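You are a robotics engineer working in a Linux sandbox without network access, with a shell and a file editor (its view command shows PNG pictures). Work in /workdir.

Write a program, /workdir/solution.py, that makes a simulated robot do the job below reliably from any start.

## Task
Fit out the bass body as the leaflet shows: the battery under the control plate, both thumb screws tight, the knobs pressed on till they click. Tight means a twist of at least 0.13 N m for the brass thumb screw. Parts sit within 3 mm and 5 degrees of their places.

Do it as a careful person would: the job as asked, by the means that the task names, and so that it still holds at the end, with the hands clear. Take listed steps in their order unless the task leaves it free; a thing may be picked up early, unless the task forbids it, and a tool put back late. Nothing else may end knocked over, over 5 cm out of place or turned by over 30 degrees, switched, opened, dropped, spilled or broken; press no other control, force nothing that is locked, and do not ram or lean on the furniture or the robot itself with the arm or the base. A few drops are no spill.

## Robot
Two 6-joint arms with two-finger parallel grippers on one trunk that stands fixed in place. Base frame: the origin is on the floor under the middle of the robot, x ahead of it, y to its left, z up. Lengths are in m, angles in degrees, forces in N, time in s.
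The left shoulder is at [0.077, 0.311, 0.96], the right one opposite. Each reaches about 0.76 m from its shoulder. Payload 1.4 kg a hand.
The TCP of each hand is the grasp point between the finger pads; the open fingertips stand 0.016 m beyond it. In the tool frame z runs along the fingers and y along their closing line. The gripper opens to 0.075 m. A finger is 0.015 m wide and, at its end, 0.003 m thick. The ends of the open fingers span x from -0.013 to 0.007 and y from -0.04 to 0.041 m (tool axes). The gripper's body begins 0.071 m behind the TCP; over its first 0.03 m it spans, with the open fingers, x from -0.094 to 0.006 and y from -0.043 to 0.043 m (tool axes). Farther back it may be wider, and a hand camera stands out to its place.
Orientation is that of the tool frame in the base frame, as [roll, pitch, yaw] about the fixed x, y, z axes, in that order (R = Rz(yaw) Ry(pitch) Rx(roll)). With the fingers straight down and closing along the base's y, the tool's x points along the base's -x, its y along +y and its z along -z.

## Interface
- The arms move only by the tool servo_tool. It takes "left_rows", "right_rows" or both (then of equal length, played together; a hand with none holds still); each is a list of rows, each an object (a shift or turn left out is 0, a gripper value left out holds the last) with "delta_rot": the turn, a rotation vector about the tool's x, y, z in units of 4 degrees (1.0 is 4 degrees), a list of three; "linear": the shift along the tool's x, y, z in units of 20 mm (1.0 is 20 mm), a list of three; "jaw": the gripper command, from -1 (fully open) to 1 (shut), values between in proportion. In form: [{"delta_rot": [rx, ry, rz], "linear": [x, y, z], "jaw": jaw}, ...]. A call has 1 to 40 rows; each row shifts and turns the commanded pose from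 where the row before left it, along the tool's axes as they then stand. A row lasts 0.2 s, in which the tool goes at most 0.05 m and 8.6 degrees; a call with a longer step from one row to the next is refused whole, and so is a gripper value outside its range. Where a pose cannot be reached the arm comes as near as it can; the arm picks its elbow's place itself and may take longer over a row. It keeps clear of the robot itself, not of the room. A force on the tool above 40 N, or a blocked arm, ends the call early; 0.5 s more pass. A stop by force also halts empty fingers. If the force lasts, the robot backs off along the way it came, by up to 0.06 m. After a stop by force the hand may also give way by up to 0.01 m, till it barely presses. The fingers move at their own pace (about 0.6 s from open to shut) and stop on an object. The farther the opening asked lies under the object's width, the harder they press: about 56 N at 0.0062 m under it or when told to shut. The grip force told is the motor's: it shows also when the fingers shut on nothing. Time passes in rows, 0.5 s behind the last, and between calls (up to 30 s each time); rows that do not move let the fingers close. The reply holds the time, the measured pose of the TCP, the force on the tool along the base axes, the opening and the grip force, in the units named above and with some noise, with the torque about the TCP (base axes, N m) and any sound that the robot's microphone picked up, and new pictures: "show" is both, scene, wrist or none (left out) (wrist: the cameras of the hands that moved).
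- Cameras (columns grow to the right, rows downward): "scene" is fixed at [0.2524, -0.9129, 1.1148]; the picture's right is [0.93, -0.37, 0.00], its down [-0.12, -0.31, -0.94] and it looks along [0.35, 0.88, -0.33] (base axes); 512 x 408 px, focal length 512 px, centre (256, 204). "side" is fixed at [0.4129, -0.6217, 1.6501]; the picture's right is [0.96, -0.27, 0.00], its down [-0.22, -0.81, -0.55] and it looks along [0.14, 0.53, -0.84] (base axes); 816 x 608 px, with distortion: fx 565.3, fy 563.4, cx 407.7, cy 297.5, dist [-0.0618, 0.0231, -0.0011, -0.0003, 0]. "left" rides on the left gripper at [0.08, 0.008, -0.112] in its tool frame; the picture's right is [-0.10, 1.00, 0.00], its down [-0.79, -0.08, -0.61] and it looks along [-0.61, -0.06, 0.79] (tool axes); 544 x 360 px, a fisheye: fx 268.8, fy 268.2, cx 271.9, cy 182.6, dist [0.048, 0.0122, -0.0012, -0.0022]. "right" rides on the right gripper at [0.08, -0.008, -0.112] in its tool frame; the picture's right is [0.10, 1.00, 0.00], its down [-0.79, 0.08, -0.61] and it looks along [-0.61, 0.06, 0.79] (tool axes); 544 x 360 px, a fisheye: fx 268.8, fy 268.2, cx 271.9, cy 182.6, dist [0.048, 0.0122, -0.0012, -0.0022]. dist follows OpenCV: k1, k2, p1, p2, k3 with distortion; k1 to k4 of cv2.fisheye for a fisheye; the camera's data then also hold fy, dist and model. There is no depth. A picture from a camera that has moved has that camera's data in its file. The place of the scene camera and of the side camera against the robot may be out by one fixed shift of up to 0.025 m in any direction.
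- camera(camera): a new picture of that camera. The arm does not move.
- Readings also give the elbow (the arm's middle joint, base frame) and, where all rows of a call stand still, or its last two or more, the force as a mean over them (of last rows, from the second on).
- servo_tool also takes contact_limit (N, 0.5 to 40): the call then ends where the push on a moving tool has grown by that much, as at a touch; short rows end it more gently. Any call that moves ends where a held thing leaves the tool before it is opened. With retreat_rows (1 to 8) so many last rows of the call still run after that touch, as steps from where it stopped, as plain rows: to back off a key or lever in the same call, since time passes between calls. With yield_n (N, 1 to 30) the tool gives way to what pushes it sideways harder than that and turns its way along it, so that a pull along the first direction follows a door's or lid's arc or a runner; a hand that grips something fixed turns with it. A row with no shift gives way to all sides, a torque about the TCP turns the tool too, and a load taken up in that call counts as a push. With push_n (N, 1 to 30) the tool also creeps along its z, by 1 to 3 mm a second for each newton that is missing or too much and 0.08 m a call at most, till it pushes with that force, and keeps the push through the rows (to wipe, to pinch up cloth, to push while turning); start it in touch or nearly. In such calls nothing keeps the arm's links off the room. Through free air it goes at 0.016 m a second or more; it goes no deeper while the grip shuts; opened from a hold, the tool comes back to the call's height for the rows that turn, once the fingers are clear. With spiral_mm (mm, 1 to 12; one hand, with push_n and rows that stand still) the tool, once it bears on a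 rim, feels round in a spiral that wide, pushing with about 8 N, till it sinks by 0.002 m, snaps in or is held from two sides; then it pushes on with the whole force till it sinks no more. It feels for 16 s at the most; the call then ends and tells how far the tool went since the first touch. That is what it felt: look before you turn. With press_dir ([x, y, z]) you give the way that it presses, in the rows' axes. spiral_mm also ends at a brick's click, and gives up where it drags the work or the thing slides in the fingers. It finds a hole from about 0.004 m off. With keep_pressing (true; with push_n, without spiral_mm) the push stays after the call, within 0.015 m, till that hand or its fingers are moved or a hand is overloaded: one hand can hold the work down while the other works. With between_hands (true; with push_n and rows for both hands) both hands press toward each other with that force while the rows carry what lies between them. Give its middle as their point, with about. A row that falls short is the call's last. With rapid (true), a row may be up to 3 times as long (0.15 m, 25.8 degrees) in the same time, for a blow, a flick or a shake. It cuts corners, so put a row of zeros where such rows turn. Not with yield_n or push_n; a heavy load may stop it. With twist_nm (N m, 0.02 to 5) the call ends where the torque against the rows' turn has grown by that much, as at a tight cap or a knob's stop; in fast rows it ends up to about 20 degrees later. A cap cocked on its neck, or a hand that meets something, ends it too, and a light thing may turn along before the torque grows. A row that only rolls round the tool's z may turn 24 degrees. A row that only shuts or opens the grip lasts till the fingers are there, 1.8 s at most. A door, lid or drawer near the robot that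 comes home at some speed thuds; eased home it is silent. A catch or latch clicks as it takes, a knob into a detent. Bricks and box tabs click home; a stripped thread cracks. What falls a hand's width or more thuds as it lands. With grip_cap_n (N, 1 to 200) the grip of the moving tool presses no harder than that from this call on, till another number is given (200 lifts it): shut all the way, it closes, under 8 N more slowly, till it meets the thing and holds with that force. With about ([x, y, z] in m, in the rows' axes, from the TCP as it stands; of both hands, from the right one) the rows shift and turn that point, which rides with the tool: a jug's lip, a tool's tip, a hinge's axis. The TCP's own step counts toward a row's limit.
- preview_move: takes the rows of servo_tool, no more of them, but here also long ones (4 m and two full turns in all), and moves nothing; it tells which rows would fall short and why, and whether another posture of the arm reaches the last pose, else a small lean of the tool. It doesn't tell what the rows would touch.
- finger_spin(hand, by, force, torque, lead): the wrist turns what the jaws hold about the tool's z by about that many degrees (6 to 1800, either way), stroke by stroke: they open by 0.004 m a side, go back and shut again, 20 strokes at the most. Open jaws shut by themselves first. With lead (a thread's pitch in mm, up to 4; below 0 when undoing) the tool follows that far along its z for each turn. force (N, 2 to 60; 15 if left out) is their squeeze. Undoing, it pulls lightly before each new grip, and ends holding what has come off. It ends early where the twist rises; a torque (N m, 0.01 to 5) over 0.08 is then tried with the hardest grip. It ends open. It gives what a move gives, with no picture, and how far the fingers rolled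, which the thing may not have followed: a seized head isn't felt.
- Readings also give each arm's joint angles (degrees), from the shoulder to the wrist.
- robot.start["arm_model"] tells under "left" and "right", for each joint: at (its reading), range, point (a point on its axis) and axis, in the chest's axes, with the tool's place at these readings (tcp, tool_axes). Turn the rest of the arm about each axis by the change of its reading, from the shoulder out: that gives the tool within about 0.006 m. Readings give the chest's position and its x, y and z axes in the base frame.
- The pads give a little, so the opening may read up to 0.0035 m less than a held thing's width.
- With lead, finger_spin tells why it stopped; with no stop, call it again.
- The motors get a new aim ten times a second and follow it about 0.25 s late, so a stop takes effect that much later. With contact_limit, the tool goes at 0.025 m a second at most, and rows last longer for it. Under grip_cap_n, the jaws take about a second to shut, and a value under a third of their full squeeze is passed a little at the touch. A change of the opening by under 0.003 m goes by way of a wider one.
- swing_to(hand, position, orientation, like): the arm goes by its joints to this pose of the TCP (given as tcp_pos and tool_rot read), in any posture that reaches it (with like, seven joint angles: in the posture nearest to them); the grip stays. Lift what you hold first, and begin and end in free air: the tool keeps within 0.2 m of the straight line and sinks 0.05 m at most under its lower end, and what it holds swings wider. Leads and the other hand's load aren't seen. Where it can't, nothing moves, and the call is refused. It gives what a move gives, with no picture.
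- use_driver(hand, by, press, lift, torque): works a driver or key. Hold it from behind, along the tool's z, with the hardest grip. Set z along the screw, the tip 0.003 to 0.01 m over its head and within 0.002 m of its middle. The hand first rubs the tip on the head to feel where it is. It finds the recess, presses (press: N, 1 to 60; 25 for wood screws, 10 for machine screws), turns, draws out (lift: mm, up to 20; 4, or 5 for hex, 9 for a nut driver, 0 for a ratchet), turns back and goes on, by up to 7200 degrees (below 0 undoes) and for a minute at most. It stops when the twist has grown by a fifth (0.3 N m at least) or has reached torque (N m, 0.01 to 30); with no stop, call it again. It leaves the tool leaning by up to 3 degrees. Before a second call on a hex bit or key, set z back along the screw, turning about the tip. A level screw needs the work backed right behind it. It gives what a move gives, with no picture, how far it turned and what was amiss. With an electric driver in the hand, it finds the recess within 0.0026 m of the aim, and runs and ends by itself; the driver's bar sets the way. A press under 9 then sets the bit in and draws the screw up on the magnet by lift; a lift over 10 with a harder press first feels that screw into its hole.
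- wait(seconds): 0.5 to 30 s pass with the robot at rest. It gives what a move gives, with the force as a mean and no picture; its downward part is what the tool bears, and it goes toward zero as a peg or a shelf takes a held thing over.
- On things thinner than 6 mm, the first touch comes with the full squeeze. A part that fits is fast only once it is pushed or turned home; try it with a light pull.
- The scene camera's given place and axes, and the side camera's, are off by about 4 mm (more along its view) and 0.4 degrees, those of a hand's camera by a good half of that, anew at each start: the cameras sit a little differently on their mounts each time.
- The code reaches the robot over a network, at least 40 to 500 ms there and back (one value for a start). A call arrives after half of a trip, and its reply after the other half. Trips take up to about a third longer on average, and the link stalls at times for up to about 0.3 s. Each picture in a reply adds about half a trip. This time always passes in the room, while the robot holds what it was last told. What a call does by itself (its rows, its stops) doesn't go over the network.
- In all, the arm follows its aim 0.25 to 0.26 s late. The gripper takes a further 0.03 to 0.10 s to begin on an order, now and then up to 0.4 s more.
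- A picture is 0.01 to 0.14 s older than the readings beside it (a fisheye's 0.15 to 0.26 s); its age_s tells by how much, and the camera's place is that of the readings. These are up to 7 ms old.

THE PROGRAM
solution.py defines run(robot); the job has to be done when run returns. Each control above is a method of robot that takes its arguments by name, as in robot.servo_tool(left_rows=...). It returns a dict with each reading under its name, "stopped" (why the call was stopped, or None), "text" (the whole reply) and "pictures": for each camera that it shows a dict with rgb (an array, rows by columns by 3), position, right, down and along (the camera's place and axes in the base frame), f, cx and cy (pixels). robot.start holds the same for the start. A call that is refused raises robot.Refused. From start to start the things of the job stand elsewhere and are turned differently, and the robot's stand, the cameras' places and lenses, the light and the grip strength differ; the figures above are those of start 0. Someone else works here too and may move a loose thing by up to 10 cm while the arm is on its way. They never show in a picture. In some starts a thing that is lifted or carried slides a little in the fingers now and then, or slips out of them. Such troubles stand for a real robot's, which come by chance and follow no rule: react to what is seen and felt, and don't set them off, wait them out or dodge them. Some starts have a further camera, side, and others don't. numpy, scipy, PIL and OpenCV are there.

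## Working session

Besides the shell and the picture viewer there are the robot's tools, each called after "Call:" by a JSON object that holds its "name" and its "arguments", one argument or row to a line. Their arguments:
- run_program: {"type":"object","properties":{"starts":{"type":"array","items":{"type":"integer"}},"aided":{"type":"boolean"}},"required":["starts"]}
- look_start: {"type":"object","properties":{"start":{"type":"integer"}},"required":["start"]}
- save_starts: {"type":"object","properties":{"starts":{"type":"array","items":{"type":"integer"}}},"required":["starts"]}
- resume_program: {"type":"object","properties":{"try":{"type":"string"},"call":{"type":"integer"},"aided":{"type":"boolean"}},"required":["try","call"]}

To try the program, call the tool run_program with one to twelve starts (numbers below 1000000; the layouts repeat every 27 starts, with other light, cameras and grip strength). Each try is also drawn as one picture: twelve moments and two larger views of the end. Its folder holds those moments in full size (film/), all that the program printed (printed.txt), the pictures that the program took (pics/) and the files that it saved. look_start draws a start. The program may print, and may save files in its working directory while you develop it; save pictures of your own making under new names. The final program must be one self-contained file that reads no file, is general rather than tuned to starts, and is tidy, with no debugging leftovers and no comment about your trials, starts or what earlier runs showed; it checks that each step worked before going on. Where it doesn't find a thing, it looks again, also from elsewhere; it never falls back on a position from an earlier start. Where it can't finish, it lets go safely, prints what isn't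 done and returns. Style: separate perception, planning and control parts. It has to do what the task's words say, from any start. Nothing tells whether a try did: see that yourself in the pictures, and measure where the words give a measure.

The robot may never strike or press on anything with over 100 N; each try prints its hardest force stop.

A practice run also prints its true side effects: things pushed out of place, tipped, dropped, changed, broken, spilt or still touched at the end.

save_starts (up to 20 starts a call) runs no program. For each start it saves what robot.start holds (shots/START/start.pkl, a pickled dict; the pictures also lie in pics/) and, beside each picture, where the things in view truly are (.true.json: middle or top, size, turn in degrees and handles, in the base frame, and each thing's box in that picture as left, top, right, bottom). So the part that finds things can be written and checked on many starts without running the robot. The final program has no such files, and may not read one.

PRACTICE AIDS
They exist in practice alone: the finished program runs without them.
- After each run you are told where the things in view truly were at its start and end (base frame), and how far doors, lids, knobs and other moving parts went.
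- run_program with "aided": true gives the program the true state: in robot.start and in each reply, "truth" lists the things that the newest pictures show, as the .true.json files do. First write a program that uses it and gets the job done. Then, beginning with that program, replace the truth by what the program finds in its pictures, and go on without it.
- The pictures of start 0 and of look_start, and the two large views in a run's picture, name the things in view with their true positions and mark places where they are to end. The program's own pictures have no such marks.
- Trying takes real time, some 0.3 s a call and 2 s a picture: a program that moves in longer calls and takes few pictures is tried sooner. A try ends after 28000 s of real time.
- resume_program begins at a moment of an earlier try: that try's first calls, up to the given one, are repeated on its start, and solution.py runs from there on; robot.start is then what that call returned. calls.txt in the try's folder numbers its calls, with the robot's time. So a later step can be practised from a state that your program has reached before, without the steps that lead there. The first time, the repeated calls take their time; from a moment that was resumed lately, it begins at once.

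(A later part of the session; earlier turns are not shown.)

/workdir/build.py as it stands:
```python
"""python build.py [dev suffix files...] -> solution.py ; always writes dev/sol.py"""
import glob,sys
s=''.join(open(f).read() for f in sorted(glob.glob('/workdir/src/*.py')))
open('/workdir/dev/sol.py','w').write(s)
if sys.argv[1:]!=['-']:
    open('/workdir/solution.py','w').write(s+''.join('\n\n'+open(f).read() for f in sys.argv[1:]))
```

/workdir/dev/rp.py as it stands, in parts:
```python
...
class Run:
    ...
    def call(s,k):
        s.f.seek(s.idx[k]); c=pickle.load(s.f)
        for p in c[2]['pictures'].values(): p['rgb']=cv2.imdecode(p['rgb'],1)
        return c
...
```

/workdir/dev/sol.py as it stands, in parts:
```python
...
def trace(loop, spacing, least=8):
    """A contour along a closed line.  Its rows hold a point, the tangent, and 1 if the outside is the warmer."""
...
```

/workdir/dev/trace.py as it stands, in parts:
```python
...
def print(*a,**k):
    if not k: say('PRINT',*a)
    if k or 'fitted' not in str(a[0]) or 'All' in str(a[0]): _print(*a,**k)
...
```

```bash
cd /workdir && cat src/35_calibration.py; cat dev/rp.py; cat dev/ev.py
```

```text
# ======================================================================================================
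# Perception: the body, the trays, and the calibration of the arms against them
# ======================================================================================================

class Grid:
    """Square cells over the work area; rows go along y and columns along x."""

    def __init__(self, cell, low=(0.0, -0.8), high=(1.0, 0.8)):
        self.cell, self.low = cell, np.array(low)
        self.xy = np.stack(np.meshgrid(*(np.arange(a, b, cell) for a, b in zip(low, high))), -1)
        self.shape = self.xy.shape[:2]

    def at_height(self, height):
        return np.dstack([self.xy, np.broadcast_to(height, self.shape)])

    def fill(self, image, loop, value):
        return cv2.fillPoly(image, [np.int32((loop[:, :2] - self.low) / self.cell * 8)], value, shift=3)

    def mask(self, loops):
        image = np.zeros(self.shape, np.uint8)
        for loop in loops:
            self.fill(image, loop, 1)
        return image

    def look_up(self, image, points):
        cells = np.int32((points[..., :2] - self.low) / self.cell + 0.5)
        return image[np.clip(cells[..., 1], 0, self.shape[0] - 1), np.clip(cells[..., 0], 0, self.shape[1] - 1)]


def warmth(rgb):
    return (rgb[..., 0] - rgb[..., 2]) / (rgb[..., 0] + rgb[..., 2] + 15)


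def trace_sides(rectangle, spacing, inset):
    """A contour along a rectangle's sides, short of its corners, with the warmer colour outside."""
    contour = trace(rectangle, spacing) + np.eye(7)[6]
    return contour[norm(contour[:, None, :3] - rectangle).min(1) > inset]


class Fixture:
    """A large thing that seldom moves.  Its place is x, y and yaw."""

    height, place, found, missing = TABLE, np.zeros(3), False, False
    PATTERN_GRID = Grid(0.004, (-0.26, -0.26), (0.261, 0.261))
    SEARCH_GRID = Grid(0.004, (-0.1, -0.8), (1.15, 0.8))

    @property
    def pose(self):
        return level_pose(*self.place[:2], self.height, self.place[2])

    def search(self, view):
        """The place at which the fixture's pattern best matches the picture, seen as from above."""
        pixels = view.project(self.SEARCH_GRID.at_height(self.height))
        feature = self.feature(sample(view.rgb, pixels)) * sample(view.clear, pixels, cv2.INTER_NEAREST)
        matches = []
        for yaw in self.yaws:
            pattern = cv2.GaussianBlur(np.float32(self.pattern(turn(Z, yaw))), (0, 0), 1)
            _, score, _, corner = cv2.minMaxLoc(cv2.matchTemplate(np.float32(feature), pattern, cv2.TM_CCORR))
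            matches.append((score, *(self.SEARCH_GRID.xy[corner[::-1]] - self.PATTERN_GRID.low), yaw))
        return max(matches)[1:]


class Body(Fixture):
    height, yaws = BODY_TOP, range(-180, 180, 4)
    RIMS = np.vstack([trace_sides(rim, 0.004, 0.003) for rim in POCKETS + [CAVITY]])

    def contour(self, eye):
        return self.RIMS

    def feature(self, rgb):
        return np.clip((warmth(rgb) - 0.35) * 8, -1, 1)

    def pattern(self, pose):
        whole = self.PATTERN_GRID.mask([apply(pose, BODY_OUTLINE)])
        holes = self.PATTERN_GRID.mask([apply(pose, rim) for rim in POCKETS + [CAVITY, BRIDGE]])
        return cv2.erode(whole, disc(8)) - 3.0 * holes - 0.7 * (cv2.dilate(whole, disc(4)) - cv2.erode(whole, disc(2)))


class Tray(Fixture):
    yaws = range(-90, 90, 3)
    FELT, RIM = 0.005, 0.011

    def __init__(self, length, width, blocks=()):
        self.inside, self.outside, self.blocks = oblong(length - 7, width - 7), oblong(length + 7, width + 7), blocks
        self.relief = [self.outside + self.RIM * Z, self.inside + self.FELT * Z, *blocks]
        self.middle = trace_sides(oblong(length, width), 0.009, 0.012)

    def contour(self, eye):
        """The inner and outer edge of the moulded rim; which line of it shows depends on the side it is seen from."""
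        points, tangents = self.middle[:, :3], self.middle[:, 3:6]
        outward = np.cross(tangents, Z)
        slope = (dot(eye - points, outward) / eye[2])[:, None]
        grazed = unit(outward - slope * Z)
        inner = np.where(slope > 0, 10.2 * Z - 1.14 * grazed, 5.4 * Z - 2.65 * grazed) - 1.96 * outward
        outer = np.where(slope > 0, 7.8 * Z + 1.19 * grazed, 10.2 * Z + 1.14 * grazed) + 1.96 * outward
        return np.c_[np.r_[points + MM * inner, points + MM * outer], np.r_[tangents, -tangents], np.ones(2 * len(points))]

    def feature(self, rgb):
        ridge = cv2.morphologyEx(rgb[..., 0] - rgb[..., 2], cv2.MORPH_TOPHAT, disc(3))
        return np.clip(ridge / (rgb[..., 0] + 25) * 8, 0, 1)

    def pattern(self, pose):
        rim = self.PATTERN_GRID.mask([apply(pose, self.outside)]) - self.PATTERN_GRID.mask([apply(pose, self.inside)])
        return rim - cv2.GaussianBlur(np.float32(rim), (0, 0), 3)


class Calibration:
    """A Kalman filter over both arms' errors and the places of the fixtures."""

    def __init__(self, models, fixtures):
        self.models, self.fixtures = models, fixtures
        size = ArmModel.ERROR_MEAN.size
        self.state = np.r_[np.tile(ArmModel.ERROR_MEAN.ravel(), len(models)), np.zeros(3 * len(fixtures))]
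        self.root = np.diag(np.r_[np.tile(ArmModel.ERROR_SPREAD.ravel(), len(models)), np.zeros(3 * len(fixtures))])
        self.span = {hand: slice(size * n, size * (n + 1)) for n, hand in enumerate(models)}
        self.span.update({fixture: slice(2 * size + 3 * n, 2 * size + 3 * n + 3) for n, fixture in enumerate(fixtures)})
        for hand, model in models.items():
            model.errors = self.state[self.span[hand]].reshape(-1, 6)
        for fixture in fixtures:
            fixture.place = self.state[self.span[fixture]]

    def loosen(self, owner, spread):
        noise = np.zeros((len(self.state), np.size(spread)))
        noise[self.span[owner]] = np.diag(np.ravel(spread))
        self.root = np.linalg.qr(np.c_[self.root, noise].T, mode="r").T

    def note_travel(self, hand, degrees):
        """Forgets the slack of the joints that have moved."""
        keep = np.ones_like(ArmModel.ERROR_MEAN)
        keep[ArmModel.SLACK] = 0.9 * np.exp(-np.abs(degrees) / (1, 10, 10, 10, 10, 10))
        self.state[self.span[hand]] *= keep.ravel()
        self.root[self.span[hand]] *= keep.reshape(-1, 1)
        self.loosen(hand, np.sqrt(1 - keep ** 2) * ArmModel.ERROR_SPREAD + 0.01 * ArmModel.ERROR_SPREAD)

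    def camera_rates(self, hand, joints, mount):
        """The camera's twist for a unit of each entry of the state."""
        model, rates = self.models[hand], np.zeros((6, len(self.state)))
        pose = model.true_pose(joints) @ mount
        varied = model.true_pose(joints, model.errors + 1e-5 * np.eye(model.errors.size).reshape(-1, 6, 6)) @ mount
        rates[:, self.span[hand]] = np.transpose([twist_between(pose, other) for other in varied]) / 1e-5
        return rates

    def anchor(self, fixture, view, camera_rates):
        """Puts a fixture where the picture shows it: unsure by as much as the camera's pose."""
        fixture.place[:] = fixture.search(view)
        ray = fixture.pose[:3, 3] - view.eye
        moves = camera_rates[:3] + np.cross(camera_rates[3:].T, ray).T
        level = moves[:2] - np.outer(ray[:2] / ray[2], moves[2])
        carry = np.eye(len(self.state))
        carry[self.span[fixture]] = np.r_[level, np.degrees(camera_rates[5:])]
        self.root = carry @ self.root

    def update(self, view, hand, joints, mount, clear, newcomer=None):
        """Corrects the state and the view's pose by the fixtures' edges, which are looked for in the mask clear.

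        A fixture whose edges are missing is tried nearby, and then searched for as a newcomer is.  A new place is
        taken only if the picture bears it out."""
        known = [fixture for fixture in self.fixtures if fixture.found]
        before = self.state.copy(), self.root, view.pose
        support = self.correct(view, hand, joints, mount, clear, known) if known else {}
        after = self.state.copy(), self.root, view.pose
        for fixture, on_edge in support.items():
            if len(on_edge) >= 25:
                fixture.missing = on_edge.mean() < 0.35
        missing = [fixture for fixture in known if fixture.missing]
        for anew, fixture in [*itertools.product((False, True), missing)] + [(True, newcomer)] * bool(newcomer):
            self.state[:], self.root, view.pose = before
            old_place = fixture.place.copy()
            if anew:
                self.anchor(fixture, view, self.camera_rates(hand, joints, mount))
            self.loosen(fixture, (0.0055, 0.0055, 2.5))
            trial = self.correct(view, hand, joints, mount, clear, dict.fromkeys(known + [fixture]))
            needed = max(0.65 * len(trial[fixture]), 0.52 * len(fixture.contour(Z)) if anew else 20)
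            gain = sum(map(np.sum, trial.values())) - sum(map(np.sum, support.values()))
            leap = fixture.found * norm((fixture.place - old_place)[:2])
            if trial[fixture].sum() > needed and gain > needed / 2 and leap < 0.2:
                fixture.found, fixture.missing = True, False
                return
        self.state[:], self.root, view.pose = after

    def correct(self, view, hand, joints, mount, clear, fixtures):
        """One step of the filter.  Returned is, for each fixture, whether each of its points in view is on an edge."""
        start, camera_rates, counts = self.state.copy(), self.camera_rates(hand, joints, mount), {}

        def settle(values):
            self.state[:] = start + self.root @ values
            view.pose = self.models[hand].true_pose(joints) @ mount

        def observe(values, reach):
            settle(values)
            profiles, all_rates = [], []
            for fixture in fixtures:
                contour = carry_contour(fixture.pose, fixture.contour(apply(invert(fixture.pose), view.eye)))
                seen, strength, rates = view.edges(contour, reach, clear)
                rows = -twist_rates(contour[seen, :3], rates, view.eye) @ camera_rates
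                own = twist_rates(contour[seen, :3], rates, fixture.pose[:3, 3])
                rows[:, self.span[fixture]] = own[:, (0, 1, 5)] * (1, 1, np.radians(1))
                counts[fixture] = len(rows)
                profiles.append(strength)
                all_rates.append(rows @ self.root)
            return np.vstack(profiles), np.vstack(all_rates)

        values, root, on_edge = align(observe, len(self.state))
        settle(values)
        self.root = self.root @ root
        return dict(zip(counts, np.split(on_edge, np.cumsum(list(counts.values())))))


def measure_mount(view, gap):
    """The camera's pose in the tool's frame, from the fingers in a picture whose view has the nominal one."""
    contour = np.array([np.r_[a + share * (b - a), unit(b - a), 0] for line in FINGER_LINES
                        for side in both_fingers(line, gap) for a, b in zip(side, side[1:])
                        for share in (0.1, 0.3, 0.5, 0.7, 0.9)])
    nominal, spread = view.pose, np.array([0.0022, 0.0018, 0.0022, 0.003, 0.003, 0.003])

    def observe(values, reach):
        view.pose = nudge(nominal, values * spread)
        seen, strength, rates = view.edges(contour, reach, view.clear)
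        return strength, -twist_rates(contour[seen, :3], rates, view.eye) * spread

    return nudge(nominal, align(observe, 6)[0] * spread)
"replay helpers: Run(run,start).view(call) -> (W, view, record)"
from fing import *; import sys,os
cv2.setNumThreads(1)
NAME={'saddle':SADDLE,'cream':CREAM_PICKUP,'long':LONG_PICKUP,'rest':THUMB_REST,'battery':BATTERY,'plate':PLATE,'screw':SCREW,'knob':KNOB}
def mmdeg(t): return np.r_[t[:3]*1000,np.degrees(t[3:])]
def stream(f):
    f=open(f,'rb')
    while True:
        p=f.tell()
        try: yield p,pickle.load(f)
        except Exception: return
class Run:
    def __init__(s,run,n):
        s.d=f'/workdir/runs/{run}_start{n}/'; s.n=n
        if not os.path.exists(s.d+'idx.pk'): pickle.dump([p for p,_ in stream(s.d+'log.pk')],open(s.d+'idx.pk','wb'))
        s.idx=pickle.load(open(s.d+'idx.pk','rb')); s.f=open(s.d+'log.pk','rb'); s.V={r['n']:r for _,r in stream(s.d+'views.pk')}; s.W=World(s.call(0)[2])
    def call(s,k):
        s.f.seek(s.idx[k]); c=pickle.load(s.f)
        for p in c[2]['pictures'].values(): p['rgb']=cv2.imdecode(p['rgb'],1)
        return c
    def view(s,k):
        while k not in s.V: k-=1
        r=dict(s.V[k]); W=s.W; h=r['hand']; rep=r['rep']=s.call(k)[2]; W.calibration.state[:]=r['state']; W.calibration.root=np.float64(r['root'])
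        for f,x in zip(W.calibration.fixtures,r['found']): f.found=x
        W.parts=[Part(NAME[a],b,c,d) for a,b,c,d in r['parts']]; W.bare=np.unpackbits(r['bare']).reshape(W.MAP.shape)>0; W.mishaps=r['mishaps']; W.middle=np.r_[apply(W.body.pose,BODY_MIDDLE)[:2],TABLE]
        r['joints']=W.models[h].read_joints(read_tool(rep,h)); W.calibration.update=lambda *a:None
        v=W.take_in(h,rep['pictures'][h],r['joints'],rep[h+'_finger_gap']); del W.calibration.update
        return W,v,r
def label(im,s): return cv2.putText(np.ascontiguousarray(im),str(s),(3,14),0,.45,(0,255,255),1)
def show(v,things=(),centre=None,half=60,size=300,g=.7,mask=True):
    im=255*(v.rgb/255)**g
    if mask: im=im*(.75+.25*v.clear[...,None])
    if centre is None: k=size/544; o=np.zeros(2); im=cv2.resize(np.uint8(im),None,fx=k,fy=k,interpolation=cv2.INTER_CUBIC)
    else:
        o=np.round(v.project(centre))-half; k=size/(2*half); im=cv2.resize(cv2.getRectSubPix(np.uint8(im),(2*half,2*half),tuple(o+half-.5)),(size,size),interpolation=cv2.INTER_CUBIC)
    for i,t in enumerate(things):
        P=t if isinstance(t,np.ndarray) else np.vstack(part_lines(t[0],t[1],v.eye))
        col=t[2] if not isinstance(t,np.ndarray) and len(t)>2 else (0,255,0)
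        for u in (v.project(P[:,:3])-o+.5)*k-.5: cv2.circle(im,tuple(np.int32(u*16)),12,col,-1,cv2.LINE_AA,4)
    return im
if __name__=='__main__':   # rp.py RUN full|held start:call,call
    ims=[]
    for a in sys.argv[3:]:
        n,c=a.split(':'); R=Run(sys.argv[1],n)
        for k in map(int,c.split(',')):
            W,v,r=R.view(k); T=[(p.kind,p.pose) for p in W.parts]+[carry_contour(f.pose,f.contour(apply(invert(f.pose),v.eye))) for f in W.calibration.fixtures if f.found]
            if r['held']: T.append((NAME[r['held'][0]],r['tool']@r['held'][1],(255,0,255)))
            ims.append(label(show(v,T,size=640)[:360] if sys.argv[2]=='full' else show(v,T,apply(r['tool'],(0,0,.02)),80,440),f'{n}:{r["n"]}'))
    wr('a',grid(ims,3 if sys.argv[2]=='full' else 4))
"ev.py RUN start:call[:before] ... : calls leading up to an event"
from rp import *
np.set_printoptions(suppress=True,precision=0,linewidth=200)
RS={}
for a in sys.argv[2:]:
    s,k,*b=map(int,a.split(':')); R=RS.setdefault(s,None) or Run(sys.argv[1],s); RS[s]=R; print('--',a)
    for j in range(k-(b[0] if b else 2),k+1):
        name,kw,rep=R.call(j); h=kw.get('hand') or ('left' if 'left_rows' in kw else 'right'); m=R.W.models[h]; T=read_tool(rep,h)
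        print(j,name[:5],h[0],len(kw.get(h+'_rows',())),T[:3,3]*1000,m.read_joints(T),'F',np.array(rep[h+'_wrist_force']),'gap%.1f'%(rep[h+'_finger_gap']*1000),rep.get('heard') or '')
```

```bash
cd /workdir && python build.py - && cd dev && python rp.py 017 held 4:150,157,200,279,300,396,429,570 && cd .. && N=2500 W=160 ./tt 017 4 '^(2[5-9][0-9]|3[0-9][0-9]|4[0-6][0-9]) +(hold|push)' 
```

```text
272 hold [0.2 -0.5 -0.5 0.3 0. 0. ] TRUE [-0.8 5.5 0.9] yaw+0 tilt1 z0.797
277 push [2.7 1.8 10.5] [-4.1, -0.1, 1.6] gap20.7
279 hold [0.1 -1.3 -1.1 0.1 0. 0. ] TRUE [-1. 6.7 0.9] yaw+0 tilt0 z0.797
284 push [1.8 2.4 9.7] [4.8, 0.7, 2.9] gap20.7
286 hold [-0. 0.7 0.3 -0.1 -0. 0. ] TRUE [-0.5 4.2 -0.1] yaw+0 tilt1 z0.793
291 push [2.9 2.3 10.8] [2.7, -0.4, 1.8] gap20.7
293 hold [0. -0.2 -0.3 0. 0. 0. ] TRUE [-0.8 5.9 0.6] yaw+0 tilt0 z0.795
298 push [3.4 1.1 10.5] [0.7, -0.9, 2.4] gap20.7
300 hold [0.1 -0.3 -0.4 0.1 0. 0. ] TRUE [-0.8 5. 0.2] yaw+0 tilt0 z0.796
310 push [2.4 1.3 10.4] [-0.7, 0.8, 3.1] gap20.7
312 hold [0.1 0.7 0.3 -0.1 -0. 0. ] TRUE [-0.6 4.9 -0. ] yaw+0 tilt1 z0.794
322 push [3.3 2.4 11.7] [7.4, 0.7, 1.3] gap20.7
324 hold [0.1 -0.3 -0.3 0.1 0. 0. ] TRUE [-0.6 5.9 0.1] yaw+0 tilt0 z0.795
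334 push [3.1 1.3 10.8] [-3.1, -0.6, 1.6] gap20.7
336 hold [0.1 -1.1 -1. 0. 0. -0. ] TRUE [-0.7 7.1 1. ] yaw+0 tilt1 z0.797
346 push [2.3 1. 10. ] [-4.1, -1.5, 2.1] gap20.7
348 hold [-0. 0.7 0.3 -0.1 -0. 0. ] TRUE [-0.7 5.1 -0.1] yaw+0 tilt0 z0.794
353 push [2.3 1.4 11.2] [2.2, 0.9, 1.7] gap20.7
360 push [-0.1 -0.2 2.7] [-0.7, -1.2, 2.3] gap20.7
384 hold [0.5 0.2 0.1 -0. 0.1 0. ] TRUE [0.1 2.2 0.4] yaw+0 tilt0 z0.800
394 push [1.4 0. 10. ] [1.7, 1.8, 4.7] gap13.7
396 hold [0.2 0.1 -0. -0. 0. -0.2] TRUE [0.4 1.8 0.2] yaw+0 tilt0 z0.795
401 push [1.2 0.6 10.4] [0.7, -0.1, 3.7] gap13.7
403 hold [0.5 0.1 0.1 -0. 0.2 -0.1] TRUE [-0.5 1.8 0.3] yaw+0 tilt1 z0.790
413 push [1.5 0.7 10.2] [0.9, -0.4, 3.3] gap13.7
415 hold [0.5 0.1 0.1 -0. 0.2 -0. ] TRUE [0.2 2.3 -0.1] yaw+0 tilt0 z0.792
420 push [2.7 1.3 10.2] [0.2, -0.3, 3.2] gap13.7
422 hold [-0.8 0.1 -0.1 0. -0.2 -0.1] TRUE [1.7 1.9 0.3] yaw+0 tilt0 z0.795
427 push [1.9 -0.6 9. ] [-2.7, -0.8, 4.5] gap13.7
429 hold [0.6 0.1 0. -0. 0.2 -0. ] TRUE [0.1 1.8 0.2] yaw+0 tilt1 z0.792
439 push [1.3 -0.1 10. ] [1.4, 1.9, 3.1] gap13.7
441 hold [-0. 0. -0.1 0. -0.1 -0. ] TRUE [-0. 2.5 0.6] yaw+0 tilt0 z0.793
446 push [0.3 -0.5 9.4] [5.9, 4.5, 1.8] gap13.7
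448 hold [-0.8 0. -0.1 0. -0.2 0.1] TRUE [0.9 2.6 0.3] yaw+0 tilt1 z0.791
458 push [3.9 1.8 10.7] [-1.2, -0.7, 0.9] gap13.7
460 hold [-0.3 0.1 -0.2 0. -0.1 -0.1] TRUE [1.2 2.6 -0. ] yaw+0 tilt0 z0.795
```

View /workdir/v/a.png

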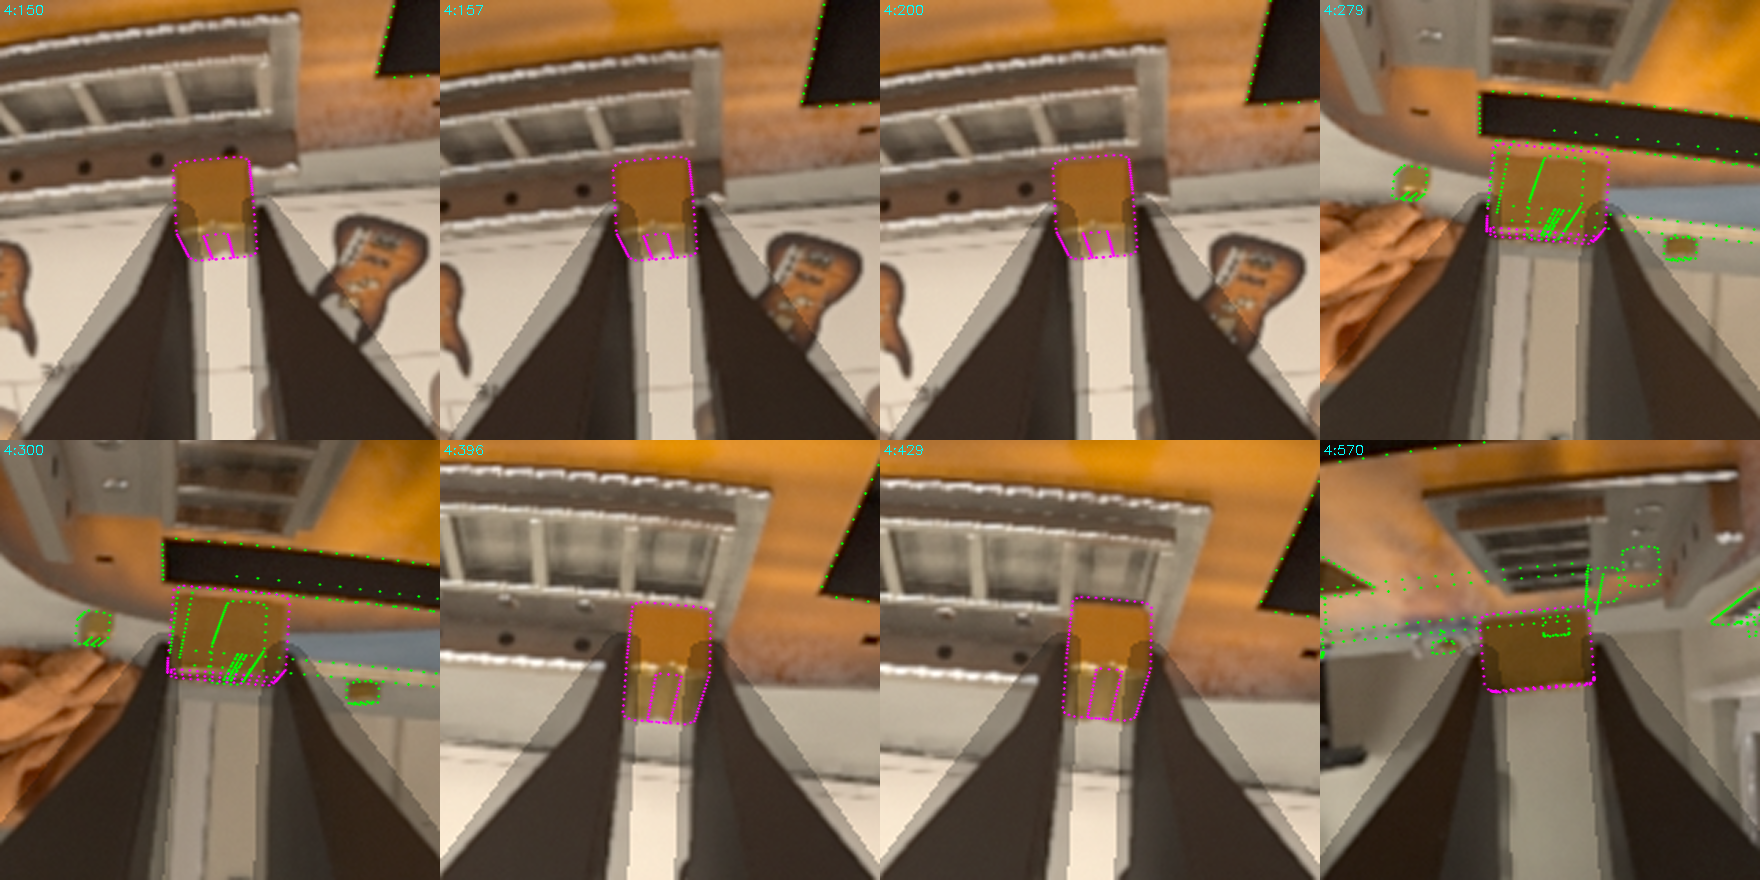

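```bash
cd /workdir/dev && cat hist.py; cat > n.py <<'E'
from rp import *
np.set_printoptions(suppress=True,precision=1,linewidth=200)
R=Run('017',4)
for k in (148,155,162,174,186,198,210,222,234,277,284,291,394,401,413,420,427,439,446,458,470,568,580,585,715):
    rep=R.call(k)[2]; T=rep.get('truth') or []
    s=[t for t in T if 'saddle' in t['name'] and t['centre'][2]>.76]; b=[t for t in T if 'body' in t['name']]
    print(k,[(np.array(t['centre'])*1000,round(t['yaw'],1),round(t['tilt'],1)) for t in s+b])
E
python n.py
```

```text
"hist.py RUN start regex [lo hi]: changes of the true poses"
from rp import *; import re
R=Run(sys.argv[1],sys.argv[2]); seen=[]; lo,hi=map(int,sys.argv[4:6]) if len(sys.argv)>4 else (0,9999); n=0
for k in [0]+sorted(R.V):
    R.f.seek(R.idx[k]); rep=pickle.load(R.f)[2]
    for t in rep.get('truth') or []:
        if re.search(sys.argv[3],t['name']):
            v=np.r_[np.array(t['centre'])*1000,t['yaw'],t['tilt']]
            if not any(norm((v-o)[:3])<2.5 and abs(v[4]-o[4])<3 and abs(wrap(v[3]-o[3]))<3 for o in seen):
                seen.append(v)
                if lo<=k<=hi and n<24: n+=1; print(k,np.round(v).astype(int).tolist(),end='; ')
print()
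148 [(array([581., -24., 778.]), 1.0, 2), (array([395., -49., 749.]), -179.0, 0)]
155 [(array([580., -21., 777.]), 1.0, 1), (array([395., -49., 749.]), -179.0, 0)]
162 [(array([581., -22., 777.]), 1.0, 1), (array([395., -49., 749.]), -179.0, 0)]
174 [(array([586., -21., 777.]), 2.0, 2), (array([395., -49., 749.]), -179.0, 0)]
186 [(array([580., -20., 777.]), 2.0, 1), (array([395., -49., 749.]), -179.0, 0)]
198 [(array([585., -24., 778.]), 2.0, 1), (array([395., -49., 749.]), -179.0, 0)]
210 [(array([580., -20., 777.]), 1.0, 0), (array([395., -49., 749.]), -179.0, 0)]
222 [(array([580., -21., 777.]), 2.0, 1), (array([395., -49., 749.]), -179.0, 0)]
234 [(array([584., -21., 777.]), 1.0, 1), (array([395., -49., 749.]), -179.0, 0)]
277 [(array([581., -15., 778.]), 1.0, 1), (array([395., -49., 749.]), -179.0, 0)]
284 [(array([581., -14., 778.]), 1.0, 1), (array([395., -49., 749.]), -179.0, 0)]
291 [(array([581., -15., 778.]), 1.0, 2), (array([395., -49., 749.]), -179.0, 0)]
394 [(array([580., -20., 776.]), -179.0, 0), (array([395., -49., 749.]), -179.0, 0)]
401 [(array([580., -20., 777.]), -178.0, 0), (array([395., -49., 749.]), -179.0, 0)]
413 [(array([580., -19., 777.]), -178.0, 1), (array([395., -49., 749.]), -179.0, 0)]
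420 [(array([583., -18., 777.]), -179.0, 1), (array([395., -49., 749.]), -179.0, 0)]
427 [(array([579., -19., 776.]), -178.0, 0), (array([395., -49., 749.]), -179.0, 0)]
439 [(array([580., -19., 777.]), -178.0, 1), (array([395., -49., 749.]), -179.0, 0)]
446 [(array([579., -19., 776.]), -179.0, 0), (array([395., -49., 749.]), -179.0, 0)]
458 [(array([583., -19., 777.]), -179.0, 1), (array([395., -49., 749.]), -179.0, 0)]
470 [(array([586., -18., 777.]), -178.0, 1), (array([395., -49., 749.]), -179.0, 0)]
568 [(array([580., -21., 777.]), 1.0, 1), (array([395., -49., 749.]), -179.0, 0)]
580 [(array([579., -20., 772.]), 1.0, 0), (array([395., -49., 749.]), -179.0, 0)]
585 [(array([579., -20., 772.]), 1.0, 0), (array([395., -49., 749.]), -179.0, 0)]
715 [(array([580., -38., 772.]), -179.0, 0), (array([579., -20., 772.]), 1.0, 0), (array([395., -49., 749.]), -179.0, 0)]
```

```bash
cd /workdir && cat > dev/pk.py <<'E'
"pk.py RUNS: pecks needed per insertion by kind"
import sys,glob,re,collections
D=collections.defaultdict(list)
for run in sys.argv[1:]:
  for f in sorted(glob.glob(f'/workdir/runs/{run}_start*/trace.txt')):
    kind=None;n=0
    for l in open(f):
        w=l.split()
        if len(w)<3: continue
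        if w[1]=='PICK': kind=w[2]; n=0
        if w[1]=='PECK':
            n+=1
            if w[-1]=='True': D[kind].append(n)
        if "doesn't go into" in l: D[kind].append(99)
for k,v in D.items(): print(k,sorted(collections.Counter(v).items()))
E
python dev/pk.py 015 017
```

```text
saddle [(1, 61), (2, 13), (3, 2), (4, 3), (5, 3), (6, 2), (7, 2), (99, 8)]
cream [(1, 33), (2, 4), (3, 1), (4, 1), (5, 3), (8, 1), (99, 1)]
long [(1, 19), (4, 1), (7, 1)]
rest [(1, 19), (2, 1), (4, 1), (5, 1)]
battery [(1, 18), (2, 2), (3, 1), (6, 1), (99, 3)]
plate [(1, 20), (5, 2), (99, 2)]
screw [(1, 13), (2, 8), (3, 4), (4, 3), (5, 1), (6, 2), (7, 1), (10, 1), (11, 2), (13, 1), (99, 11)]
knob [(1, 29), (2, 4), (3, 1), (4, 1)]
```

```bash
cd /workdir; grep -l -i spiral runs/*/solution.py | head; ls runs | awk -F_ '{print $1}' | uniq -c | tr '\n' ' '
```

```text
      1 002       1 004       1 005       1 006       4 007       3 008       2 009       2 010       4 011       4 012       3 013       4 014      10 015      10 016      12 017 
```

```bash
cd /workdir && N=2600 W=170 ./tt 017 4 '^(52[6-9]|53[0-9]|54[01]|60[7-9]|61[0-9]|62[0-5]|74[0-9]|75[0-6]) ' | grep -v look; cd dev; python ev.py 017 4:625:7 4:762:1; grep -n -E 'SLAB|WORK_AREA|TABLE_TOP|BACKDROP' ../src/15_shapes.py ../src/20_arm_model.py | cut -c1-220
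```

```text
526 PICK saddle r seat 0 w22 r0.54 t-36 j6:-99 m18 > r0.58 t-36 j6:107 m10 [0. 0. 9.4] [573.3 -22.7 772.2]
528 confirm True [1.0, 1.09] [3.7 3.1 -0. 0. 0.1 -0.9] TRUE [1. 1.4 0.5] yaw+0 tilt0 z0.728
541 descend [2.4 -0.6 10.4] trim [-1.9 1.6 -15. ]
541 PRINT saddle: the fingers didn't get down beside it
541 == inspect saddle(431,378,727 y56 t0 s0.89)
609 PICK saddle r seat 1 w22 r0.46 t-24 j6:61 m16 > r0.57 t-24 j6:106 m7 [0. 3.5 9.4] [573.3 -42.2 772.2]
611 confirm True [1.0, 0.92] [1.7 0.9 -0.1 -0. 0. 0.1] TRUE [-3. -0.2 0.6] yaw+0 tilt0 z0.728
625 descend [1.1 1.3 7.3] trim [0.2 0.2 -4. ]
625 PRINT saddle: the fingers didn't get down beside it
625 == inspect saddle(252,118,727 y-99 t0 s0.95)
740 PICK saddle r seat 2 w22 r0.31 t-24 j6:-22 m33 > r0.56 t-24 j6:104 m10 [0. 3.5 9.4] [573.6 -60.9 772.2]
742 confirm True [1.0, 1.02] [-0.8 2.2 0. 0. -0. -0.4] TRUE [-0.5 0.4 0.5] yaw+1 tilt0 z0.728
756 descend [-0.2 0.1 7.5] trim [-0.9 -0. -3.7]
756 PRINT saddle: the fingers didn't get down beside it
756 == inspect saddle(231,-51,727 y0 t0 s0.89)
-- 4:625:7
618 servo r 2 [252. 131. 762.] [ 54.  72.  35.  81. -23.  61.] F [-0. -1.  0.] gap46.2 
619 servo r 2 [251. 131. 758.] [ 54.  73.  35.  81. -23.  61.] F [3. 4. 1.] gap46.2 
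620 servo r 2 [252. 131. 757.] [ 54.  73.  34.  81. -24.  61.] F [ 0. -1.  3.] gap46.2 
621 servo r 5 [252. 129. 773.] [ 53.  70.  36.  82. -24.  61.] F [ 2.  2. -0.] gap46.2 
622 servo r 3 [253. 129. 766.] [ 53.  71.  36.  81. -23.  61.] F [ 2.  3. -0.] gap46.2 
623 servo r 2 [251. 130. 759.] [ 54.  72.  36.  80. -24.  61.] F [-0. -2.  1.] gap46.2 
624 servo r 2 [252. 131. 758.] [ 54.  73.  35.  81. -24.  61.] F [-3. -3.  1.] gap46.2 
625 servo r 2 [253. 132. 758.] [ 54.  73.  35.  81. -24.  61.] F [7. 8. 2.] gap46.2 
-- 4:762:1
761 servo r 2 [254. -81. 808.] [ 34.  19. 115.  49. -41. -98.] F [0. 0. 0.] gap75.0 
762 servo r 28 [230. -32. 782.] [ 66.  49.  76.  74.   9. -24.] F [ 0. -1.  1.] gap45.8 
../src/15_shapes.py:52:TABLE_TOP = oblong(650, 1200, 0, -15, radius=100)
../src/15_shapes.py:53:WORK_AREA = MM * np.array([(x, side * y, 0) for side in (1, -1)
../src/15_shapes.py:55:BACKDROP = [oblong(300, 400, 250, 425), oblong(300, 1600, 500, 550)]
../src/15_shapes.py:58:SLAB_TOP, SLAB_LOW, SLAB_HIGH = oblong(245, 900, 893, 42.5), np.array([-0.08, -0.45, 0.8]), np.array([0.173, 0.45, 0.895])
```

```bash
cd /workdir && cat src/20_arm_model.py; sed -n 40,72p src/15_shapes.py
```

```text
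# ======================================================================================================
# The arm's model
# ======================================================================================================

HANDS = ("left", "right")
FULL_GAP = 0.075
FINGERS_DOWN = make_pose(np.diag([-1.0, 1.0, -1.0]))


class ArmModel:
    """One arm's kinematics, with the errors that lie between its readings and the true place of its hand."""

    AXES = np.array([Z, Y, Y, Y, X, Z])
    LINKS = np.array([(20.03, 0, 0), (0, 0, 263.98), (0, 0, 252.2), (0, 0, 74.07), (0, 0, 0), (44, 0, 166.24)]) * MM
    LIMITS = np.array([(-148, 148), (-88, 118), (20, 161), (-74, 101.7), (-88, 88), (-118, 118)])
    MASSES = np.array([0.0, 1.4, 1.0, 0.45, 0.4, 0.7])
    MASS_CENTRES = np.array([(0, 0, 0), (0, 0, 132), (0, 0, 126), (0, 0, 37), (0, 0, 35), (9, 0, 76)]) * MM

    # The errors, six to a row: the twists of the arm's foot and of the hand on the wrist; then for each
    # joint its offset, its give per N m, its play under gravity, and slack that changes as it moves.
    FOOT, HAND, OFFSET, GIVE, PLAY, SLACK = range(6)
    ERROR_MEAN = np.array([(0, 0, 0, 0, -0.014, 0), (0, 0, 0, 0, 0, 0), (0, 0.9, 0, 1.5, 0, 0),
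                           (0, 0, 0, 0.3, 0.4, 0), (0, 0, 0, 0.12, 0.06, 0), (0, 0, 0, 0, 0, 0)])
    ERROR_SPREAD = np.array([(0.008, 0.005, 0.005, 0.009, 0.012, 0), (0.001, 0.001, 0.001, 0.004, 0.004, 0.004),
                             (0.6, 0.8, 0.8, 2.5, 2, 2), (0, 0.08, 0.1, 0.2, 0.2, 0.2),
                             (0, 0, 0, 0.08, 0.08, 0.08), (0.12, 0.04, 0.04, 0.06, 0.06, 0.08)])

    def __init__(self, hand):
        self.foot = shift(0.06, 0.3 if hand == "left" else -0.3, 0.96)
        self.errors = self.ERROR_MEAN.copy()

    def frames(self, joints):
        """From the foot: the pose of each link at its joint, and last that of the tool."""
        pose, frames = np.eye(4), []
        for number, (axis, link) in enumerate(zip(self.AXES, self.LINKS)):
            frames.append(pose @ turn(axis, joints[..., number]))
            pose = frames[-1] @ shift(*link)
        return np.stack(frames + [pose], -3)

    def solve(self, tool, least_bend=0.0):
        """The joint angles for a tool pose from the foot.  It falls short rather than bend the elbow too little."""
        x, y, z, position = np.moveaxis(tool[..., :3, :], -1, 0)
        wrist = position - self.LINKS[5, 0] * x - self.LINKS[5, 2] * z
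        outward = unit(wrist * (1, 1, 0))
        across = np.cross(Z, outward)
        pitch = np.pi - np.arctan2(dot(z, outward), -z[..., 2])
        upper, fore, hand = self.LINKS[1:4, 2]
        out = dot(wrist, outward) - self.LINKS[0, 0] - hand * np.sin(pitch)
        up = wrist[..., 2] - hand * np.cos(pitch)
        cosine = (out ** 2 + up ** 2 - upper ** 2 - fore ** 2) / (2 * upper * fore)
        elbow = np.arccos(np.clip(cosine, -1, np.cos(np.radians(least_bend))))
        shoulder = np.arctan2(out, up) - np.arctan2(fore * np.sin(elbow), upper + fore * np.cos(elbow))
        return np.degrees(np.stack([
            np.arctan2(wrist[..., 1], wrist[..., 0]), shoulder, elbow, pitch - shoulder - elbow,
            -np.arcsin(np.clip(dot(z, across), -1, 1)), np.arctan2(dot(x, across), dot(y, across))], -1))

    def bearing(self, point):
        """The direction from the arm's foot to a point."""
        return np.degrees(np.arctan2(*(point - self.foot[:3, 3])[1::-1]))

    def span(self, points):
        """The level distance from the arm's foot to points."""
        return norm(points[..., :2] - self.foot[:2, 3])

    def margin(self, joints):
        """How many degrees the joint nearest to its end has left."""
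        return np.minimum(joints - self.LIMITS[:, 0], self.LIMITS[:, 1] - joints).min(-1)

    def gravity_torques(self, joints):
        links = self.frames(joints)[..., :6, :3, :]
        axes, origins = (links[..., :3] @ self.AXES[..., None])[..., 0], links[..., 3]
        centres = origins + (links[..., :3] @ self.MASS_CENTRES[..., None])[..., 0]
        beyond = np.triu(np.ones((6, 6))) * self.MASSES
        return dot(axes, np.cross(beyond @ centres - beyond.sum(1)[:, None] * origins, -9.8 * Z))

    def joint_errors(self, joints, errors):
        offset, give, play, slack = np.moveaxis(errors[..., self.OFFSET:, :], -2, 0)
        load = self.gravity_torques(joints)
        return offset + give * load + play * np.tanh(load / 0.05) + slack

    def read_pose(self, joints):
        """The tool's pose as the robot reckons it."""
        return self.foot @ self.frames(joints)[..., 6, :, :]

    def read_joints(self, read_pose):
        return self.solve(invert(self.foot) @ read_pose)

    def true_pose(self, joints, errors=None):
        """The tool's pose in the world."""
        errors = self.errors if errors is None else errors
        tool = self.frames(joints + self.joint_errors(joints, errors))[..., 6, :, :]
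        return nudge(self.foot, errors[..., self.FOOT, :]) @ tool @ nudge(np.eye(4), errors[..., self.HAND, :])

    def rough_joints(self, true_pose, least_bend=0.0):
        """The joint readings for a pose of the tool in the world, without what gravity and slack do."""
        foot, hand = nudge(self.foot, self.errors[self.FOOT]), nudge(np.eye(4), self.errors[self.HAND])
        return self.solve(invert(foot) @ true_pose @ invert(hand), least_bend) - self.errors[self.OFFSET]

    def joints_for(self, true_pose):
        """The joint readings at which the tool has this pose in the world, as far as the joints go."""
        rough = self.rough_joints(true_pose, self.LIMITS[2, 0] + self.errors[self.OFFSET, 2] + 0.5)
        return np.clip(rough + self.errors[self.OFFSET] - self.joint_errors(rough, self.errors), *self.LIMITS.T)
POCKETS = [oblong(20.9, 94.65), oblong(28.85, 55.75, 0, 91.7, 21), oblong(28.85, 55.75, 0, 124.25, -20.95)]
CAVITY = oblong(114.85, 39.1, 0, CAVITY_X, CAVITY_Y)
NECK_POCKET = oblong(52, 62, 0, 198, -0.5)
BRIDGE = oblong(60, 91, 0, -75.7, 0)
BODY_RELIEF = [CAVITY - 28 * MM * Z, BRIDGE + 7.2 * MM * Z, oblong(6, 91, 14, -103), circle(3, 8, 39.7, 84.4),
               circle(3, 8, 83.3, 84.4)] + [rim - 12 * MM * Z for rim in POCKETS + [NECK_POCKET]]
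BODY_MIDDLE = MM * np.array([119, -5, 0])
PULL_POINT, PUSH_POINT = MM * np.array([(127, -10, -9), (184, -2, -9)])     # for sliding it toward its neck, and back
TRAY_BLOCKS = [oblong(27, 80, 17, -49), oblong(35, 8, 8, 113, -40), oblong(35, 8, 8, 113, 40)]

# From the table under the body's middle: the table's top, the part of it that holds no other goods, and the leaflet
# and the wall that stand behind it.
TABLE_TOP = oblong(650, 1200, 0, -15, radius=100)
WORK_AREA = MM * np.array([(x, side * y, 0) for side in (1, -1)
                           for x, y in ((230, 340), (90, 560), (-220, 560), (-295, 460))[::side]])
BACKDROP = [oblong(300, 400, 250, 425), oblong(300, 1600, 500, 550)]

# The robot's own slab, which carries the arms and overhangs the table: its top, and the corners of a box around it.
SLAB_TOP, SLAB_LOW, SLAB_HIGH = oblong(245, 900, 893, 42.5), np.array([-0.08, -0.45, 0.8]), np.array([0.173, 0.45, 0.895])

# A finger in the tool's frame, with y counted from its pad: the outer edge on the camera's side, the pad's
# far edge and the tip, as the hand's camera sees them.
FINGER_LINES = [MM * np.array(line) for line in (
    [(7.5, 2.6, 10.3), (7.5, 6.5, -12.7), (7.5, 9.6, -20.7), (7.5, 22.2, -50.7), (7.5, 22.5, -62.7)],
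    [(-10, 0, 9.4), (-22, 0, -6.7), (-36, 0, -28.9)],
    [(7.5, 0.5, 12.7), (7.5, 1.9, 12.7)])]
FINGER = MM * np.array([(7.5, 0, 13), (7.5, 2.5, 13), (5, 0, 16), (5, 2.5, 16), (-7, 0, 16), (-7, 2.5, 16),
                        (7.5, 22.5, -51), (7.5, 22.5, -71), (7.5, 0, -71), (-65, 0, -71), (-65, 22.5, -71)])
FINGER_RAIL = block(68, 86, -85, -66, x=-26)


def both_fingers(points, gap):
    return [(points + gap / 2 * Y) * (1, side, 1) for side in (1, -1)]
```

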